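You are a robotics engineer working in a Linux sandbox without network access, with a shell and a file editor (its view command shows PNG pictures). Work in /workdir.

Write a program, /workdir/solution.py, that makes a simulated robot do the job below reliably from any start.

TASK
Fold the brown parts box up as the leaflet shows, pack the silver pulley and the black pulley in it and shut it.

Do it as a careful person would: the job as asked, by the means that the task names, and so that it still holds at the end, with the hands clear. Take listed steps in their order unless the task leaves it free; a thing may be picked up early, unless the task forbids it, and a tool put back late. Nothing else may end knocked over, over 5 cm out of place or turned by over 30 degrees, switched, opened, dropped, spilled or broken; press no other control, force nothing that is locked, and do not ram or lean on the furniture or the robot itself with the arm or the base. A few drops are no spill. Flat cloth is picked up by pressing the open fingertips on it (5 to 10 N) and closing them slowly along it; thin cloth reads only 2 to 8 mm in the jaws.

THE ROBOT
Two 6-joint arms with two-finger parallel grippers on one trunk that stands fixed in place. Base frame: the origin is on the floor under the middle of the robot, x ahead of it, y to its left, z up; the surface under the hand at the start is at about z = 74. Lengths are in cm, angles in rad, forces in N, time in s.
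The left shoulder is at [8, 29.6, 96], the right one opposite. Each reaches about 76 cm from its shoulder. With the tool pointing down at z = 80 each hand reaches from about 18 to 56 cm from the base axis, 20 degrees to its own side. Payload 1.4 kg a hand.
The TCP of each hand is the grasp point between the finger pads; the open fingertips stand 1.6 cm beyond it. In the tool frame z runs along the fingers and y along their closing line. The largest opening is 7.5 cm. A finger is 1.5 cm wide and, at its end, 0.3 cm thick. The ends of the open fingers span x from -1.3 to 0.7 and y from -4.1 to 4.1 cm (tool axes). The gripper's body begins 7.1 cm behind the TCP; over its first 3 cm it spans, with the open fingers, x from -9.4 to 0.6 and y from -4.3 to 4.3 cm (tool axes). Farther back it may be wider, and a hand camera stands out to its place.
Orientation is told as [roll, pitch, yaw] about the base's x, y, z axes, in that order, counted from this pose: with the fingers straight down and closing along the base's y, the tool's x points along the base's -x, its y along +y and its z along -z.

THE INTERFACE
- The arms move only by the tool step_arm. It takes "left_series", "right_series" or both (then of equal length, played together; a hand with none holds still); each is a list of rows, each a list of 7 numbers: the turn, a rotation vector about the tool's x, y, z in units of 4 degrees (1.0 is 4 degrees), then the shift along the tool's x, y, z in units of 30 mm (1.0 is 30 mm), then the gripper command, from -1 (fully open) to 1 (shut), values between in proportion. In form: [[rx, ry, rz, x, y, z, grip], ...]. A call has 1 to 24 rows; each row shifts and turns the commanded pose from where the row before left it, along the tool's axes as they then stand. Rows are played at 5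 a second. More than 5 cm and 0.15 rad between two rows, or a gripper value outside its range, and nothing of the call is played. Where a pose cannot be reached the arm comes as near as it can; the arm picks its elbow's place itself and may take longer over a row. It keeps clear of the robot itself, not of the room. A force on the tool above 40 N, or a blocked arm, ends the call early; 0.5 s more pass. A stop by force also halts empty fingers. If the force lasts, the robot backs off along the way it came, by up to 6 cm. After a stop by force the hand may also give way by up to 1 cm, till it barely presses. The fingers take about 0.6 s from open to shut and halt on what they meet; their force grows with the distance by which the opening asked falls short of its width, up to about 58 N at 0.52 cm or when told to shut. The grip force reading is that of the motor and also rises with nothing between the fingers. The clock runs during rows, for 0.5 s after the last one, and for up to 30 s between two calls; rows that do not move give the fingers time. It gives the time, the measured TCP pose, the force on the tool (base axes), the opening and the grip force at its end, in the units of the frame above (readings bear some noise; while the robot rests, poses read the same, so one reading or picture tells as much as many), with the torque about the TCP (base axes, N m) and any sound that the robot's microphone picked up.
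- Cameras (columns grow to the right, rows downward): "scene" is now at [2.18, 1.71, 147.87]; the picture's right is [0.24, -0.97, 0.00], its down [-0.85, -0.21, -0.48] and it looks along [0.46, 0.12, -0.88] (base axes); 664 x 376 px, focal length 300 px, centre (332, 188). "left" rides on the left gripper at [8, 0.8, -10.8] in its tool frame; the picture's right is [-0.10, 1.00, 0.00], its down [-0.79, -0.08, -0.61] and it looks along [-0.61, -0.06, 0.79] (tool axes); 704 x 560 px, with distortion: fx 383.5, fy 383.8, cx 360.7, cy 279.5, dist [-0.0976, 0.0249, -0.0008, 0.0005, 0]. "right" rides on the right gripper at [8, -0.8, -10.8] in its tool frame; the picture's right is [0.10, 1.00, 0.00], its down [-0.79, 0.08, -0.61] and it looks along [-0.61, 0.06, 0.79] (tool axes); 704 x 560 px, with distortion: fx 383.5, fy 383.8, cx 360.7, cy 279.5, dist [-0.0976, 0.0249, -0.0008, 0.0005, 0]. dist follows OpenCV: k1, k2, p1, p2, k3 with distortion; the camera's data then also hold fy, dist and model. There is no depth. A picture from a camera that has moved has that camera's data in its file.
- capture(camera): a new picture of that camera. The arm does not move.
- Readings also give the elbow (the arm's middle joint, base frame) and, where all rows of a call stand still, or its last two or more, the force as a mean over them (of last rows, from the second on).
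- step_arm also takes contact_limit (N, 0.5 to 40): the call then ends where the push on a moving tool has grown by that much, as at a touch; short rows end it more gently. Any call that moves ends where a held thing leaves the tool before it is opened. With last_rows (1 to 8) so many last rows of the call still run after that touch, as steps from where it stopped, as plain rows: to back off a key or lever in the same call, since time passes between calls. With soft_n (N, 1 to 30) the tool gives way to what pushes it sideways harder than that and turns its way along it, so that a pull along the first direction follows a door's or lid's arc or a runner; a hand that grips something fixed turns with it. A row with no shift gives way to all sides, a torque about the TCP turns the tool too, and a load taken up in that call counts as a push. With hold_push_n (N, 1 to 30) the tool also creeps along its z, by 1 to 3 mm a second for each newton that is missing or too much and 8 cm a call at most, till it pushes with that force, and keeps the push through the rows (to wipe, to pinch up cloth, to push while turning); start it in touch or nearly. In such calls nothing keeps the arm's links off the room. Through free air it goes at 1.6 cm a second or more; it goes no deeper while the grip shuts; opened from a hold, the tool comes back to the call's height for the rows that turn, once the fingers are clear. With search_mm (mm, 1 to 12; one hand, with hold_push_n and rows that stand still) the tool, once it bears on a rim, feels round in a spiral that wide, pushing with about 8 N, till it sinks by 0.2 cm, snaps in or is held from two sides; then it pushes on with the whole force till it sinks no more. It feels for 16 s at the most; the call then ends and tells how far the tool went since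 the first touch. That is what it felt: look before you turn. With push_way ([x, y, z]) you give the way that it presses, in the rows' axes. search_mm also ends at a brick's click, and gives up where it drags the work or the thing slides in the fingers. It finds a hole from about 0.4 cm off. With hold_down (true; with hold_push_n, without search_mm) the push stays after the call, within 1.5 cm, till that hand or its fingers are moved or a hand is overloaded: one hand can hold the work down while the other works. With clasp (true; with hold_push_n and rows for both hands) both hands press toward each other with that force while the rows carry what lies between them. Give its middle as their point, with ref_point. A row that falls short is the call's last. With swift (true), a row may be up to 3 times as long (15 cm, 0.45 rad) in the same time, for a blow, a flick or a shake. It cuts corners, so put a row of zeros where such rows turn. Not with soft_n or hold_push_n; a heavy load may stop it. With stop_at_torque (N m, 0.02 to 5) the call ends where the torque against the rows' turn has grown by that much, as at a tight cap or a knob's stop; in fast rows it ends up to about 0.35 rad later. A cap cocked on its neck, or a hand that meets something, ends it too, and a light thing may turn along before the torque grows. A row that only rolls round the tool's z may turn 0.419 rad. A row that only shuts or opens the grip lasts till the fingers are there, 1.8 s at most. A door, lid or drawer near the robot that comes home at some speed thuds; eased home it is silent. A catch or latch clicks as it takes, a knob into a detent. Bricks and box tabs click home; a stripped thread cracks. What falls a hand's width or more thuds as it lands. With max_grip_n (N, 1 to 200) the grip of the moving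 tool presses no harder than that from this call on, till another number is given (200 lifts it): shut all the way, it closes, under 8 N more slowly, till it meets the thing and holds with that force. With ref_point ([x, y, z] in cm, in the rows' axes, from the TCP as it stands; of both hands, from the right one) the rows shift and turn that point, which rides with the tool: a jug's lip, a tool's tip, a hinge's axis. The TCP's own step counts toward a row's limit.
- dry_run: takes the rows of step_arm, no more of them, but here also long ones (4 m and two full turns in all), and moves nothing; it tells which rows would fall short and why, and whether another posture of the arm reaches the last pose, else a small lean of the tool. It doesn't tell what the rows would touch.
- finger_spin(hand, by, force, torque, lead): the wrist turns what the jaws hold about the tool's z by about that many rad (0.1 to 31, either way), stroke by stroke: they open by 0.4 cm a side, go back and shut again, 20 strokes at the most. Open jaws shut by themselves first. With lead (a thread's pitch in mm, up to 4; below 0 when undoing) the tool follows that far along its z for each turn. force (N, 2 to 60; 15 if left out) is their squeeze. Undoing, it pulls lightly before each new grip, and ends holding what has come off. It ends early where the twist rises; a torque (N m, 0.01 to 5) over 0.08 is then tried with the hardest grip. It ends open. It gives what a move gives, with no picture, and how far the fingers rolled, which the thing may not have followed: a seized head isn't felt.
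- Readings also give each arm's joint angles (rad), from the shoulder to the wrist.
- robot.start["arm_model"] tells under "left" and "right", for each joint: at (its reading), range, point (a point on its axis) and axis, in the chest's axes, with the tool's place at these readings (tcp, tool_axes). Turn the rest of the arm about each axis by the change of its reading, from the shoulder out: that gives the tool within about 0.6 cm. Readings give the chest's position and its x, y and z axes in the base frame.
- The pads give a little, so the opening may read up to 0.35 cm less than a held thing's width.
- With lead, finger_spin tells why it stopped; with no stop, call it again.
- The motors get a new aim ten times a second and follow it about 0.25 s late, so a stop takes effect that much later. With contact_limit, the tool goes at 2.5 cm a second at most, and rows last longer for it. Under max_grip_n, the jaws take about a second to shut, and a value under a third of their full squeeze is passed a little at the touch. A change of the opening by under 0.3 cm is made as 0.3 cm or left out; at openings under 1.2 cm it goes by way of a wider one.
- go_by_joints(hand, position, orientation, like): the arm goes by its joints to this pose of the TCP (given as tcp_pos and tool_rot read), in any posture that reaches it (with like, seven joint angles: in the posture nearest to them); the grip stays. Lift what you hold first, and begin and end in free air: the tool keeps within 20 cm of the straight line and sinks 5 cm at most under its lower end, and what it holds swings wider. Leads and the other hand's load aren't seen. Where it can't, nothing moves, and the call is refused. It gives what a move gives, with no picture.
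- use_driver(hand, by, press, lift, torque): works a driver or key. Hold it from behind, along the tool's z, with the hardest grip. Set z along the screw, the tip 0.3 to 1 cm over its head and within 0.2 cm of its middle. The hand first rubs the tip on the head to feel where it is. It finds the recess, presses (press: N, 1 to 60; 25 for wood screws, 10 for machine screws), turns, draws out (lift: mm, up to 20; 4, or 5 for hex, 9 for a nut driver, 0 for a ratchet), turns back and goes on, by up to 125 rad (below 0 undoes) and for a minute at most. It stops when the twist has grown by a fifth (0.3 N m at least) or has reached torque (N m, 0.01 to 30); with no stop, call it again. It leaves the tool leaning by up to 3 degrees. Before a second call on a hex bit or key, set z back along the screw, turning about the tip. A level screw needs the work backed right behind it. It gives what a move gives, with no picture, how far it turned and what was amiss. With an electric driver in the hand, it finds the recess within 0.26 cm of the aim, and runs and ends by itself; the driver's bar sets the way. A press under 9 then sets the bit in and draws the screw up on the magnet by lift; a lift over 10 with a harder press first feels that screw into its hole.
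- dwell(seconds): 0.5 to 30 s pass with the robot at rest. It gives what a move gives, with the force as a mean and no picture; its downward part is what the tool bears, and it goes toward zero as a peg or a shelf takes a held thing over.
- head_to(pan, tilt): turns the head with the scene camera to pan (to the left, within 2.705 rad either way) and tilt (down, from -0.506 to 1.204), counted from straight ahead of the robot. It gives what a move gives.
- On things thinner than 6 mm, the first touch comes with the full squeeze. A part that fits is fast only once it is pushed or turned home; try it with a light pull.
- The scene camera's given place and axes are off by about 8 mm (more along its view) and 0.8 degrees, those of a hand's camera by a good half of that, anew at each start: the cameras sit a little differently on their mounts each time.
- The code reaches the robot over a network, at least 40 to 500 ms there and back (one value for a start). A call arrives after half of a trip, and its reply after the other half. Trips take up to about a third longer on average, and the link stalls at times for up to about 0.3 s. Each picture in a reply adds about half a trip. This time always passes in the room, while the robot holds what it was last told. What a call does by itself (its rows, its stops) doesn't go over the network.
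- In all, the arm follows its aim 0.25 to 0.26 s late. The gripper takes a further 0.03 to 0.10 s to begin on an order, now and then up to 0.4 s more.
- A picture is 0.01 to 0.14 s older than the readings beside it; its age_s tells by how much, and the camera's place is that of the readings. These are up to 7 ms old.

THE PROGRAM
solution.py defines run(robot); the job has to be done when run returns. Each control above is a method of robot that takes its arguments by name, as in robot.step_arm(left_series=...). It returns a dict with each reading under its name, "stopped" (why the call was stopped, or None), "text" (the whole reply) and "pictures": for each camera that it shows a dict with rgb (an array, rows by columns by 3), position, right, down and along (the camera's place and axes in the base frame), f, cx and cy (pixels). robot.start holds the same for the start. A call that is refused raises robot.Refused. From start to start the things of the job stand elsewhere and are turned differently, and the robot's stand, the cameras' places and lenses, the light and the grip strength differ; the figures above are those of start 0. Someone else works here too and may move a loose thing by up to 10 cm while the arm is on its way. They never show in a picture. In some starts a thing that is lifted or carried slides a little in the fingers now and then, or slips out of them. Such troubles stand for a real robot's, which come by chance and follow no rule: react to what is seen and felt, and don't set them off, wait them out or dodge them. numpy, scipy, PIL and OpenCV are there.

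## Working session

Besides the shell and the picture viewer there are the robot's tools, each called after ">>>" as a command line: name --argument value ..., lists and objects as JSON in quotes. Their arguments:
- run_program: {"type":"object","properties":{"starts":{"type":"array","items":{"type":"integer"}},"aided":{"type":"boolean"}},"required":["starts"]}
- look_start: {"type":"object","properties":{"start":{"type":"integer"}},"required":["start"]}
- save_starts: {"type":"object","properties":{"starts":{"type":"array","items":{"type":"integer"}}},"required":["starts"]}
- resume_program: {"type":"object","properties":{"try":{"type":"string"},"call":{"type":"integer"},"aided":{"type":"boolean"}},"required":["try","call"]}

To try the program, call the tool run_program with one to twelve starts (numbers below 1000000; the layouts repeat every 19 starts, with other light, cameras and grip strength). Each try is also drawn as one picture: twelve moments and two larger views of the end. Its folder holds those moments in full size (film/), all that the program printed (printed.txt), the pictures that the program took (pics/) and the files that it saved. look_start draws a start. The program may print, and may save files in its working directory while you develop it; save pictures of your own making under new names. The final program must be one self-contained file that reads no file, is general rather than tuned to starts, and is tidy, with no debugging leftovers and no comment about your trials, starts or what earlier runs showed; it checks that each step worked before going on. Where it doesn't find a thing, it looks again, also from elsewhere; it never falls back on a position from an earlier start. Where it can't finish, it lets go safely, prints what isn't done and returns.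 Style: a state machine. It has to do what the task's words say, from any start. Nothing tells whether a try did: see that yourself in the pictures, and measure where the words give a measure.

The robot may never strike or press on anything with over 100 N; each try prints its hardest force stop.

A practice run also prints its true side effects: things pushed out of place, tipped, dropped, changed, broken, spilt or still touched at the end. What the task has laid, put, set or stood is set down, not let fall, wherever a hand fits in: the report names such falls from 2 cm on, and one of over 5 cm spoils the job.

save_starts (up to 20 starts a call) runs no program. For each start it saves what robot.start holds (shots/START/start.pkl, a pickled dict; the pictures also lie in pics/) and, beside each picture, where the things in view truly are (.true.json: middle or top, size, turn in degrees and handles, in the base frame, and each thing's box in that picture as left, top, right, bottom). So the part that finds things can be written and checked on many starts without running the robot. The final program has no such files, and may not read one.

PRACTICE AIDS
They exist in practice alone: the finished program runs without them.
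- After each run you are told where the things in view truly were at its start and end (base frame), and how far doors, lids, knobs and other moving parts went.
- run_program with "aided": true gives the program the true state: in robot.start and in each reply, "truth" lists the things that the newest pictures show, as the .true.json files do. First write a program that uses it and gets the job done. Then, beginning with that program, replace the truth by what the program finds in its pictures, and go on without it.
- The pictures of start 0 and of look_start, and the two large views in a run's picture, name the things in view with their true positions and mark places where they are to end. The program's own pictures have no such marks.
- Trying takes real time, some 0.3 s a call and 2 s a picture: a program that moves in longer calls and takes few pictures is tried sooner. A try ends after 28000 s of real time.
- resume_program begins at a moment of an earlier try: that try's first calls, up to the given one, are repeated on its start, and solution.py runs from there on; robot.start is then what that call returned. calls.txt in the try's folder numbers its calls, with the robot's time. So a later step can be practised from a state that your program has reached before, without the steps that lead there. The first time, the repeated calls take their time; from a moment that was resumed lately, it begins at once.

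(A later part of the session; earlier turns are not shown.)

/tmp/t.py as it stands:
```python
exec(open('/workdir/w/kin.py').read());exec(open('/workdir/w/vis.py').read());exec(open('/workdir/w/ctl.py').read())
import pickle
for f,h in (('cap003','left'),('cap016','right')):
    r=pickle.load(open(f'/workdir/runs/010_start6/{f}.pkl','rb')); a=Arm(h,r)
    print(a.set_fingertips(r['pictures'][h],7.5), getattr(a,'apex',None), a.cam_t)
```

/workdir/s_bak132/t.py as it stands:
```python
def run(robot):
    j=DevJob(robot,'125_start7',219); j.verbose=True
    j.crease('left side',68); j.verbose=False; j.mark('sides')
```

```bash
cd /workdir; wc s/*; cat s/h_fold.py
```

```text
   141   1013   6980 s/a_kin.py
    89    694   5091 s/b_box.py
   242   1587  13225 s/c_rig.py
   279   2329  18193 s/d_eye.py
   131   1156   7510 s/e_ways.py
   210   1478  12202 s/f_base.py
   178   1148  10151 s/g_ready.py
   220   1772  14690 s/h_fold.py
   110    869   7036 s/j_lid.py
   100    423   3989 s/k_states.py
     2     13    137 s/mk.sh
     5     14    223 s/t.py
    95    496   6471 s/x_dev.py
  1802  12992 105898 total
    # ---- folding

    def pinch_at(self, name):
        fold = FOLDS[name]
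        pinches = [Pinch(fold, hand, along, flip, pitch) for hand in SIGN for along in np.linspace(-fold.slack, fold.slack, 5)
                   for flip in (0, 1) for pitch in (-24, -12, 0, 12, 22)]
        avoid = Shape(self.angles).rims(without=[name] + ['front wall'] * (name == 'inner wall'))
        pinch = pinches[self.pick([(p.hand, p.keys(), 0.25 * abs(p.R[2, 0])) for p in pinches], 'the ' + name, avoid)]
        self.note('pinch', name, pinch.hand, pinch.point, math.degrees(math.asin(pinch.R[2, 0])))
        self.rig.park(OTHER[pinch.hand])
        return pinch

    def hover(self, hand, way):
        planned = self.box
        self.approach(hand, way)
        self.sense(hand)
        if apart(self.box, planned) > 2.5:
            raise Setback('the box has moved')

    def reach_out(self, name):
        """How far beyond its crease a panel reaches, with what it carries."""
        shape, fold = Shape(self.angles), FOLDS[name]
        carried = CARRIES[NAMES.index(name)][RIM_PANEL] & ~np.isin(RIM_PANEL, [NAMES.index(ear) for ear in EARS]) & (np.abs(RIM[:, 1] + 16.7) > 0.15)
        return float(((shape.points()[carried, :2] - fold.point) @ fold.outward).max())

    def land(self, pinch, name, roll, wide, press):
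        """Come down astride the panel and stand the inner finger on the card."""
        aside = pinch.out * np.clip(pinch.inset + self.reach_out(name) + 0.8 - wide, 0, 1.5)
        above = [pinch.way(-2.3, wide, lift=lift) for lift in (7, 1)]
        self.hover(pinch.hand, above[0]._replace(tip=above[0].tip + aside))
        self.move(pinch.hand, [above[1]._replace(tip=above[1].tip + aside), pinch.way(-2.3, wide, lift=0.8, rows=2), pinch.way(-2.3, wide, 0, 2),
                               pinch.way(roll, wide, press, 4)], max_grip_n=200)

    def leave_pinch(self, pinch, name, roll, width, press, most, also=()):
        wide = min(OPEN, max(6.3, width + 1))
        self.move(pinch.hand, [pinch.way(roll, width + 0.3, press, jaws=min(OPEN, width + 1)), pinch.way(roll, wide, press * 0.8, 2),
                               pinch.way(roll / 2, wide, press / 2, 4), pinch.way(0, wide, 0, 4), pinch.way(0, wide, lift=7)],
                  max_grip_n=200)
        self.sense(pinch.hand, [(name, -1, most), *also] + [('wall top', 0, most / 2)] * (name == 'inner wall'))

    def bite(self, name):
        """Take a flat panel by its cut edge and roll the hand, far enough for the panel to stay off the mat."""
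        pinch, now, press = self.pinch_at(name), max(self.angle(name), 0), 26
        pinch.inset = 1.0
        hand, span = pinch.hand, pinch.inset + pinch.edge(now)[0]
        dip, clear = -20 / span, pinch.inset + self.reach_out(name) + 0.8 - span

        def sliding(aside, lift, push=NONE, rows=1):
            way = pinch.way(1.7 * dip, span, lift=lift)
            return Way(way.tip + pinch.out * aside, way.R, span, push, rows)
        self.hover(hand, pinch.way(0, span, lift=7))
        self.steer(hand, [sliding(clear, 5), sliding(clear, 1.2), sliding(clear, 1.2, rows=2)], max_grip_n=200)
        self.move(hand, [sliding(clear, 0, -Z * 3, 4), sliding(-0.5, 0, -Z * 3 - pinch.out * 3, 5)])
        self.move(hand, [pinch.way(dip, span, press / 3, 3), pinch.way(dip, span, press, 2)])
        self.move(hand, [pinch.way(dip, span, press, jaws=0), pinch.way(dip, span, press, 4, jaws=0)], max_grip_n=24)
        span = self.arms[hand].opening
        self.move(hand, [pinch.way(roll, span, press, 2, jaws=0) for roll in range(0, 33, 4)])
        if self.arms[hand].opening > pinch.fold.length - 1:
            self.rig.wait(5)
        self.note('held', name, self.arms[hand].opening)
        self.leave_pinch(pinch, name, 32, span, press, 50)

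    def lift(self, name):
        """Raise a panel that is just off the mat by rolling the hand with its edge held on the outer finger."""
        pinch, now, press = self.pinch_at(name), self.angle(name), 22
        hand, arm, (out, height) = pinch.hand, self.arms[pinch.hand], pinch.edge(now)
        pinch.inset = np.clip(OPEN - 0.5 - self.reach_out(name), 0.9, 3.3)
        width, roll = pinch.inset + out - 0.3, min(3, 3 * height - 1.5)
        self.land(pinch, name, roll, min(OPEN, pinch.inset + self.reach_out(name) + 0.8), press)
        self.move(hand, [pinch.way(roll, width, press, 2, jaws=width - 1), pinch.way(roll, width, press, 3, jaws=0)], max_grip_n=6)
        pinch.inset = arm.opening - out - 0.1
        for roll in range(7, ROLL + 4, 4):
            if arm.opening < pinch.inset + 0.6:
                break
            self.move(hand, [pinch.way(roll, arm.opening - 0.3, press, 3, jaws=0)])
        self.rig.wait(12)
        self.note('held', name, arm.opening, arm.squeeze)
        self.leave_pinch(pinch, name, roll, arm.opening, press, 85)

    def bend_over(self, name, angle, force=23):
        """Bend a panel that stands well up over to that angle and bear on it there, so that the crease sets."""
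        pinch, now, press = self.pinch_at(name), min(self.angle(name), 88), 24
        hand, arm, (out, height) = pinch.hand, self.arms[pinch.hand], pinch.edge(now)
        pinch.inset = min(5.3, 6.8 - out)
        short = max(0.9, pinch.fold.length - CARD - pinch.inset * sind(ROLL))
        self.land(pinch, name, 3, min(OPEN, pinch.inset + max(out, 0.3) + 1), press)
        for stage in np.array_split(np.linspace(now + 5, min(angle, 140), 15), 4):
            steps = [pinch.touching(at, np.interp(at, (min(now + 30, 90), 120), (height - 0.4, short))) if at < 120 else pinch.touching(at, 0, short) for at in stage]
            self.move(hand, [pinch.way(min(roll, ROLL), width, press, 2) for roll, width in steps])
        roll, width = min(steps[-1][0], ROLL), steps[-1][1]
        if angle > 140 and short < 1:
            self.move(hand, [pinch.bearing(140 + share * (angle - 140), short, roll * (1 - 0.8 * share), width + 0.5 * share, -force * (Z + 0.2 * pinch.out), 3)
                             for share in (0.2, 0.4, 0.6, 0.8, 1, 1)])
        self.rig.wait(15)
        self.note('held', name, arm.opening, arm.squeeze)
        self.move(hand, [pinch.way(roll, width + 0.3, press, 10)])
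        ears = [ear for ear in EARS if 'side' in name and ear.startswith(name[:4]) and short < 1]
        self.angles.update(dict.fromkeys(ears, -22))
        self.leave_pinch(pinch, name, roll, width, press, 0.72 * angle, [(ear, -50, 5) for ear in ears])

    def crease(self, name, goal, most=None):
        """Work on a panel till it stays at the goal angle, bending it no farther than `most`."""
        for _ in range(8):
            now = self.angle(name)
            if now >= goal:
                return
            if now < 9:
                self.bite(name)
            elif now < 33 or not most:
                self.lift(name)
            else:
                self.bend_over(name, most)
            self.mark(name)
        raise Setback(f'the {name} does not stay up')

    def fold_ear(self, name, goal=150):
        """Sweep an ear round with the shut fingertips and hold it there. Its side wall is leant out before,
        so that the ear clears the floor, and is set upright again once both its ears are in."""
        side, start = name.split()[0] + ' side', min(self.angles[name], 60) - (25 if self.angles[name] < 20 else 35)
        last = all(self.angles[ear] > 60 for ear in EARS if ear != name and ear.startswith(name[:4]))
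        sweeps = [Sweep(name, hand, R, follow) for hand in SIGN for R, _ in upright_tools((0, 14, 25)) for follow in (0, 0.3, 0.6)]
        options = [(s.hand, [s.way(start, lift=6)] + [s.way(a) for a in (start, 20, 80, goal)], s.penalty()) for s in sweeps]
        i, (holder, hold) = self.pick_with_holder(options, [(x, y) for x in (-4, 4) for y in (-12, -4, 4, 14, 22)], 'the ' + name)
        sweep, hand, way = sweeps[i], sweeps[i].hand, sweeps[i].way
        self.note('ear', hand, holder, hold.tip, sweep.R[:, 2], sweep.R[:, 0], sweep.follow, options[i][2])
        self.rig.park(hand)
        self.hold_down(holder, hold, 12)
        self.hover(hand, way(start, lift=6))
        self.steer(hand, [sweep.at_side(120, 1, lift=3.5), sweep.at_side(120, 1, rows=4)], max_grip_n=200)
        self.steer(hand, [sweep.at_side(95, 1, rows=3)])
        self.move(hand, [sweep.at_side(66, 1, 0.7, rows=6), sweep.at_side(66, 1, 0.7, rows=2)])
        self.move(hand, [sweep.at_side(105, 1, rows=3), sweep.at_side(105, 1, lift=3.5), way(start, lift=5)])
        self.steer(hand, [way(start, rows=5)])
        for stage in np.array_split(np.linspace(start, goal, 30), 5):
            self.steer(hand, [way(a, 0.7) for a in stage], axes=(0.5, 0.5, 0.5))
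        self.move(hand, [way(goal, 0.7, rows=2)])
        self.rig.wait(10)
        self.note('held', name)
        self.move(hand, [way(a, height=1.2) for a in np.linspace(goal, 45, 10)] + [way(45, lift=5)])
        if last:
            self.steer(hand, [sweep.at_side(50, -1, lift=4), sweep.at_side(50, -1, rows=4)])
            self.steer(hand, [sweep.at_side(80, -1, rows=4)])
            self.move(hand, [sweep.at_side(98, -1, 2, rows=5), sweep.at_side(98, -1, 2, rows=4)])
            self.move(hand, [sweep.at_side(65, -1, rows=4), sweep.at_side(65, -1, lift=4), way(45, lift=6)])
        self.let_go(holder)
        self.angles[side] = 89 if last else 80
        self.sense(hand, [(name, -50, 115), (side, 65, 98)])

    def crease_top(self):
        """Push the inner wall upright, take it by its root and roll the hand, so that the narrow wall top stands up too."""
        name, press = 'inner wall', 32
        pinch = self.pinch_at(name)
        hand, arm, pinch.inset = pinch.hand, self.arms[pinch.hand], 2.2
        span, wide = pinch.inset + CARD / 2, min(OPEN, pinch.inset + self.reach_out(name) + 0.8)
        self.land(pinch, name, -20 / wide, wide, press / 2)
        self.move(hand, [pinch.way(-17 / w, w, press / 2, 2) for w in np.linspace(wide - 0.5, span, 6)] + [pinch.way(-20 / span, span, press, 3)])
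        self.move(hand, [pinch.way(-20 / span, span, press, jaws=0), pinch.way(-20 / span, span, press, 4, jaws=0)], max_grip_n=28)
        for roll in (-4, 0, 4, 8, 12, 16, 24, 32, 40):
            span, pinch.inset = arm.opening, arm.opening + 0.3
            self.move(hand, [pinch.way(roll, span, press, 2, jaws=0)] * 2)
        self.rig.wait(10)
        self.note('held', name, arm.opening)
        self.move(hand, [pinch.way(roll, span, press * roll / 60, 2, jaws=0) for roll in (30, 20, 12)])
        tip = pinch.way(12, span).tip
        self.move(hand, [Way(tip + Z * dz, about(pinch.axis, 12) @ pinch.R, width, rows=3) for dz, width in ((0.2, 1.5), (1, 3), (2, 5), (8, 5))], max_grip_n=200)
        self.sense(hand, [('inner wall', 0, 70), ('wall top', 0, 90)])

    def plan_lock(self):
        """A clamp for the front wall, and how the other hand first holds the box and then presses on the wall top."""
        clamps = [Clamp(hand, yaw, pitch, x) for hand in SIGN for yaw in (0, 180) for pitch in (-30, -20, -10, 12, 24) for x in (-5, -3, 3, 5)]
        options = [(c.hand, [c.before(5), c.way(90, 50, 5), c.way(90, 0, 1), c.way(90, 0, 1, back=-3)], 0.0) for c in clamps]
        presses = [(hand, [Way(vec(x, -7.6, z + tip_drop(R, 0)), R, 0.0) for z in (8, 2.5)], 0.001 * lean)
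                   for hand in SIGN for R, lean in upright_tools((0, 14, 28)) for x in (-7, -5, 5, 7)]
        worth, choice = self.best_pair([(hand, keys[2:], 0.0) for hand, keys, _ in options], presses)
        if choice is None:
            return worth, None
        clamp = clamps[choice[0]]
        holds = self.holds([(clamp.x * share, y) for share in (0, 0.5) for y in (0, 3.5, 11, 15)])
        worth2, held = self.best_pair([options[choice[0]]], holds, (), Shape(self.angles).rims())
        return min(worth, worth2), held and (clamp, holds[held[1]][1][1], presses[choice[1]][1][0])

    def lock(self):
        """Stand the front wall up and roll the hem down over the ears with one hand. The other holds the box down
        meanwhile, and then presses on the wall top till the tabs click into their slots."""
        clamp, hold, over = self.choose(self.plan_lock, 'the front wall', 0.08)
        hand, presser, arm = clamp.hand, OTHER[clamp.hand], self.arms[clamp.hand]
        wall, hem, clicks = self.angles['front wall'], self.angle('inner wall'), self.rig.clicks
        self.note('clamp', hand, clamp.x, clamp.R[:, 0], hold.tip, hold.R[:, 0], over.tip, over.R[:, 2])
        self.rig.park(hand)
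        self.hold_down(presser, hold, 22)
        self.hover(hand, clamp.before(5))
        self.steer(hand, [clamp.before(1.5, 4)], max_grip_n=200)
        self.steer(hand, [clamp.before(0, 3)])
        self.move(hand, [clamp.way(25, 50, OPEN, rows=5, height=3)])
        for stage in np.array_split(np.linspace(35, 100, 15), 5):
            self.steer(hand, [clamp.way(a, max(0, 80 - a), OPEN, heading(a + 90) * min(4, (a - 25) / 5)) for a in stage])
        self.steer(hand, [clamp.way(100, lean, OPEN, Y * 6, height=2.9) for lean in (10, 20, 30, 40, 45)])
        self.steer(hand, [clamp.on_hem(hem - 30, Y * 6, 8)])
        self.mark('upright')
        for stage in np.array_split(np.linspace(hem, 176, 15), 5):
            self.steer(hand, [clamp.on_hem(a, Y * 5 - Z * np.interp(a, (hem, hem + 30, 180), (0, 4, 2))) for a in stage], axes=(1, 0.3, 0.6), max_grip_n=15)
            if arm.opening > arm.width + 1.2:
                raise Setback('the hem does not go over the ears')
        shut = clamp.on_hem(180, Y * 2 - Z * 5, 6)._replace(width=0)
        self.steer(hand, [shut], axes=(1, 1, 0))
        self.mark('clamped')
        self.let_go(presser)
        self.rig.travel(presser, over.tip, over.R, 0.0, self.box, 8)
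        self.steer(presser, [over._replace(tip=over.tip - Z * 2.6, rows=5)], tries=2, max_grip_n=200)
        top = over._replace(tip=over.tip - Z * 4)
        for force in (8, 18, 25, 29):
            self.move(presser, [top._replace(push=-unit(Z - top.R[:, 2] * [0.4, 0.4, 0]) * force, rows=5)])
        self.rig.wait(4)
        self.mark('pressed')
        self.move(presser, [top._replace(rows=5), over])
        self.move(hand, [shut._replace(push=NONE, width=arm.opening + 2)], max_grip_n=200)
        self.move(hand, [clamp.way(90, 0, arm.opening + 1, back=7)])
        self.angles.update(dict.fromkeys(('front wall', 'wall top', 'inner wall', 'left front ear', 'right front ear', 'left side', 'right side'), 90))
        self.rig.park(presser)
        self.sense(hand, SIDES if self.rig.clicks >= clicks + 2 else SIDES + [('front wall', 10, 100), ('inner wall', 20, 100), ('wall top', 20, 100)])
```

```bash
cd /workdir; cat s/k_states.py s/t.py s/x_dev.py
```

```text
    # ---- the states

    def learn_hands(self):
        self.calibrate_scene()
        for hand in SIGN:
            self.calibrate(hand, 9)

    def centre(self):
        self.choose_home()
        self.note('home', self.home)
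        self.slide_to(Frame.on_table(*self.home))
        self.calibrate_scene()
        for hand in SIGN:
            self.calibrate(hand, 4)

    def raise_sides(self):
        for name in ('right side', 'left side'):
            self.crease(name, 85, 155)

    def fold_ears(self):
        for name in EARS:
            self.repeat(lambda: self.fold_ear(name), lambda: self.angles[name] > 76, f'the {name} does not stay in')
            self.mark(name)

    def bend_hem(self):
        self.crease('inner wall', 33)
        self.repeat(self.crease_top, lambda: self.angle('inner wall') > 70, 'the wall top does not stay bent')

    def close_front(self):
        self.crease('front wall', 27)
        self.repeat(self.lock, lambda: self.angles['front wall'] > 82, 'the front wall does not lock')

    def fold_lid_panels(self):
        self.crease('flap', 48, 105)
        for name in ('left wing', 'right wing'):
            self.crease(name, 88, 165)

    def stand_back_wall(self):
        self.repeat(self.raise_back, lambda: self.angles['back wall'] + self.angles['lid'] > 18, 'the back wall does not stay up')

    def shut(self):
        self.close_lid()

    def repeat(self, step, done, trouble):
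        for _ in range(3):
            if not done():
                step()
        if not done():
            raise Setback(trouble)

    def withdraw(self):
        """Set down what is held, and draw both hands back from whatever they touch."""
        hand, self.load = self.load, None
        if hand and self.arms[hand].opening > 1:
            tip, R = self.arms[hand].actual()
            self.set_down(hand, Way(self.box.into(vec(*tip[:2], TABLE + grip_offset(R)[2])), self.box.R.T @ R), OPEN)
        for hand in sorted(SIGN, key=lambda hand: self.arms[hand].width == OPEN):
            if self.arms[hand].actual()[0][2] < TABLE + 22:
                with suppress(Setback):
                    self.rig.retreat(hand)
        self.rig.rest()

    def run(self, state='survey'):
        setbacks = 0
        while state:
            step, touches, after = STATES[state]
            try:
                if setbacks:
                    self.withdraw()
                    if self.rig.bench:
                        self.sense(None, touches)
                step(self)
                state, setbacks = after, 0
                self.mark(f'> {state}')
            except Setback as setback:
                print(f'{state}: {setback}')
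                setbacks += 1
                self.mark('setback')
                if setbacks > self.patience:
                    return


SIDES = [(name, 0, 100) for name in ('left side', 'right side')]
HEM = [('inner wall', 0, 100), ('wall top', 0, 100)]
LID = [('back wall', 0, 95), ('lid', -10, 95)]
# name: what is done, the creases that it may change (with their range), the next state
STATES = {
    'survey': (Job.survey, [], 'learn the hands'),
    'learn the hands': (Job.learn_hands, [], 'clear the pulleys away'),
    'clear the pulleys away': (Job.clear_away, [], 'centre the blank'),
    'centre the blank': (Job.centre, [], 'raise the sides'),
    'raise the sides': (Job.raise_sides, SIDES, 'fold the ears'),
    'fold the ears': (Job.fold_ears, SIDES + [(name, -50, 115) for name in EARS], 'bend the hem'),
    'bend the hem': (Job.bend_hem, HEM, 'close the front'),
    'close the front': (Job.close_front, [('front wall', 0, 100)] + HEM, 'fold the flap and wings'),
    'fold the flap and wings': (Job.fold_lid_panels, [(name, 0, 115) for name in ('flap', 'left wing', 'right wing')], 'raise the back wall'),
    'raise the back wall': (Job.stand_back_wall, LID, 'pack the pulleys'),
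    'pack the pulleys': (Job.pack, [], 'shut the lid'),
    'shut the lid': (Job.shut, LID, None),
}
def run(robot):
    j=DevJob(robot,'142_start7',265); j.verbose=False
    j.angles.update({'right front ear':-25,'right back ear':-25})
    j.raise_sides(); j.mark('sides'); j.verbose=True
    j.fold_ears(); j.mark('ears')
import pickle, glob, copy
np.set_printoptions(precision=2,suppress=True,linewidth=200)
SHORT={'left side':'LS','right side':'RS','left front ear':'LFE','right front ear':'RFE','left back ear':'LBE','right back ear':'RBE','front wall':'FW','wall top':'WT','inner wall':'IW','back wall':'BW','lid':'LID','left wing':'LW','right wing':'RW','flap':'FL'}
QUIET=[]
_print=print
def print(*a,**k):
    if OFFLINE: _print(*a,**k)
    else:
        with open('log.txt','a') as f: _print(*a,file=f,**k)
OFFLINE='OFFLINE' in globals()
STD=('clock','left_','right_','chest','head pan','left joints','right joints','stops so far')
def notes(r): return ' | '.join(l for l in r['text'].split('\n') if not l.startswith(STD))
def true_state(r):
    A={}; box=None; P={}
    for t in r.get('truth') or []:
        n=t['name']; m=n[16:].replace('lid ','') if n[16:]!='lid' else 'lid'
        if n=='brown parts box': box=(*t['centre'],t['yaw'],t['tilt'])
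        elif m in SHORT: A[m]=t['now']
        elif 'pulley' in n: P[n.split()[0]]=t['centre']
    return box,A,P
def true_frame(r):
    T={t['name']:t for t in r['truth']}; a=[];b=[]
    for n,k,v in (('','centre',(0,0)),(' left side','pivot',(-9.15,0)),(' right side','pivot',(9.15,0)),(' front wall','pivot',(0,-8.16)),(' back wall','pivot',(0,8.16))):
        n='brown parts box'+n
        if n in T: a.append(complex(*v)); b.append(complex(*T[n][k][:2]))
    if len(a)<2: return None
    a=np.array(a);b=np.array(b); z=np.sum((b-b.mean())*np.conj(a-a.mean())); z/=abs(z); c=b.mean()-z*a.mean()
    return Frame.on_table(c.real,c.imag,math.degrees(np.angle(z)))
def true_text(r):
    box,A,P=true_state(r)
    return ' '.join(f'{SHORT[k]}={A[k]:.0f}' for k in SHORT if k in A and abs(A[k])>1.5 and SHORT[k] not in QUIET)+' B'+str(box).replace(' ','')
class DevJob(Job):
    verbose=False; patience=2
    def __init__(s,robot,run=None,k=0):
        super().__init__(robot); s.k=k; s.r=robot.start; s.states={}; call=s.rig.call
        def logged(name,**kw):
            try: r=call(name,**kw)
            finally: s.k+=1
            s.r={**s.r,**r}
            if name!='capture' and notes(r) and name!='go_by_joints': print('   NOTE',s.k,notes(r)[:250])
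            if s.verbose and name=="step_arm": s.show(*[h for h in SIGN if h+"_series" in kw and s.box.into(s.arms[h].goal[0])[2]<5.9 and not (s.arms[h].width==OPEN and s.verbose==2)])
            return r
        s.rig.call=logged
        if run: s.restore(run,k)
    def show(s,*hands):
        for h in hands:
            a=s.arms[h]; tip,R=a.actual()
            print(' ',s.k,h[0],'to',s.box.into(a.goal[0]),'err',(tip-a.goal[0])@s.box.R,(np.degrees(rotvec(R@a.goal[1].T))@s.box.R).round(1),'w%.1f/%.1f g%.1f'%(a.opening,a.width,a.squeeze),'F',(np.array(s.r[h+'_ft_force'])@s.box.R).round(0),true_text(s.r))
    def mark(s,label=''):
        s.states[s.k]=copy.deepcopy(plain(({h:dict(a.__dict__) for h,a in s.arms.items()},{k:v for k,v in s.__dict__.items() if k not in('rig','arms','r','states','k','verbose','raw','tA','tB')},s.rig.bench)))
        pickle.dump(s.states,open('states2.pkl','wb')); print('MARK',s.k,label,'t=%.0f'%s.r['clock'],true_text(s.r))
    def restore(s,run,k):
        A,D,s.rig.bench=unplain(pickle.load(open(glob.glob(f'/workdir/runs/{run}*/states2.pkl')[0],'rb')))[k]; s.__dict__.update(D)
        for h in A: s.arms[h].__dict__.update({'trim':NONE,**A[h]})
    def note(s,*a): print(s.k,*[round(float(v),2) if isinstance(v,float) else v for v in a],true_text(s.r) if a[0]=='held' else '')
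    trust=True
    def view(s,camera):
        v=super().view(camera); s.raw.append(dict(cam=camera,pic=dict(s.r['pictures'][camera]),eye=v.camera)); s.tA.update(true_state(s.r)[1]); s.tB=true_frame(s.r) or s.tB
        return v
    raw=[]; tA={}; tB=None
    def sense(s,hand=None,changed=()):
        s.raw=[]; s.tA={}; before=(s.box,dict(s.angles))
        try: views=super().sense(hand,changed)
        finally: pickle.dump(plain(dict(raw=s.raw,before=before,changed=changed,box=s.tB,angles=s.tA)),open(f'sense_{s.k:03d}.pkl','wb'))
        bad={k:(s.angles[k],v) for k,v in s.tA.items() if abs(s.angles[k]-v)>3.5 and k not in('wall top','inner wall')}
        if 'wall top' in s.tA and 'inner wall' in s.tA and abs(s.angle('inner wall')-s.tA['wall top']-s.tA['inner wall'])>4: bad.update({k:(s.angles[k],s.tA[k]) for k in('wall top','inner wall')})
        sh=Shape(s.angles); ag=[v.agreement(sh)[0] for v in views]
        if any(abs(a-b)>6 for a,b in bad.values()) or changed or s.verbose or ag[0].mean()<0.25: print('  see',s.k,hand,(s.tB.into(s.box.p) if s.tB else None),' '.join('%d/%.2f'%(len(a),a.mean()) for a in ag if len(a)),*[f'{SHORT[n]}={s.angles[n]:.0f}' for n,_,_ in changed],*[f'BAD {SHORT[k]} {a:.0f} true {b:.0f}' for k,(a,b) in bad.items()])
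        if s.trust:
            if 'wall top' in s.tA and 'inner wall' in s.tA and abs(s.angles['wall top']-s.tA['wall top'])>7: s.angles.update({k:s.tA[k] for k in('wall top','inner wall')}); bad.pop('wall top',0); bad.pop('inner wall',0)
            for k,(a,b) in bad.items():
                if abs(a-b)>7: s.angles[k]=b
        return views
    def drag(s,goal):
        super().drag(goal); s.mark('dragged')
    def truth(s):
        s.rig.call('capture',camera='scene'); s.box=true_frame(s.r) or s.box; s.angles.update(true_state(s.r)[1])
    def calibrate(s,hand,height):
        super().calibrate(hand,height); s.note('  true box',s.tB and s.tB.into(s.box.p),s.tB and s.box.yaw-s.tB.yaw)
    def set_scene(s):
        s.scene=None; s.truth(); v=s.view('scene'); v.play=vec(.015,.015,.06,1.5,1.5,1); fit_box([v],s.angles,dict.fromkeys(s.angles,0.01),(24,12,6,3,2))
        s.scene=Frame(s.box.R@v.box.R.T@v.camera.R,s.box.out(v.box.into(v.camera.p)))
def plain(o):
    if isinstance(o,Bench): return ('@nt','mkbench',[plain(o.__dict__)])
    if isinstance(o,tuple) and hasattr(o,'_fields'): return ('@nt',type(o).__name__,[plain(v) for v in o])
    if isinstance(o,dict): return {k:plain(v) for k,v in o.items()}
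    if isinstance(o,(list,tuple)): return type(o)(plain(v) for v in o)
    return o
def unplain(o):
    if isinstance(o,tuple) and len(o)==3 and isinstance(o[0],str) and o[0]=='@nt': return globals()[o[1]](*[unplain(v) for v in o[2]])
    if isinstance(o,dict): return {k:unplain(v) for k,v in o.items()}
    if isinstance(o,(list,tuple)): return type(o)(unplain(v) for v in o)
    return o
def mkbench(d):
    b=Bench.__new__(Bench); b.__dict__.update(d); return b
```

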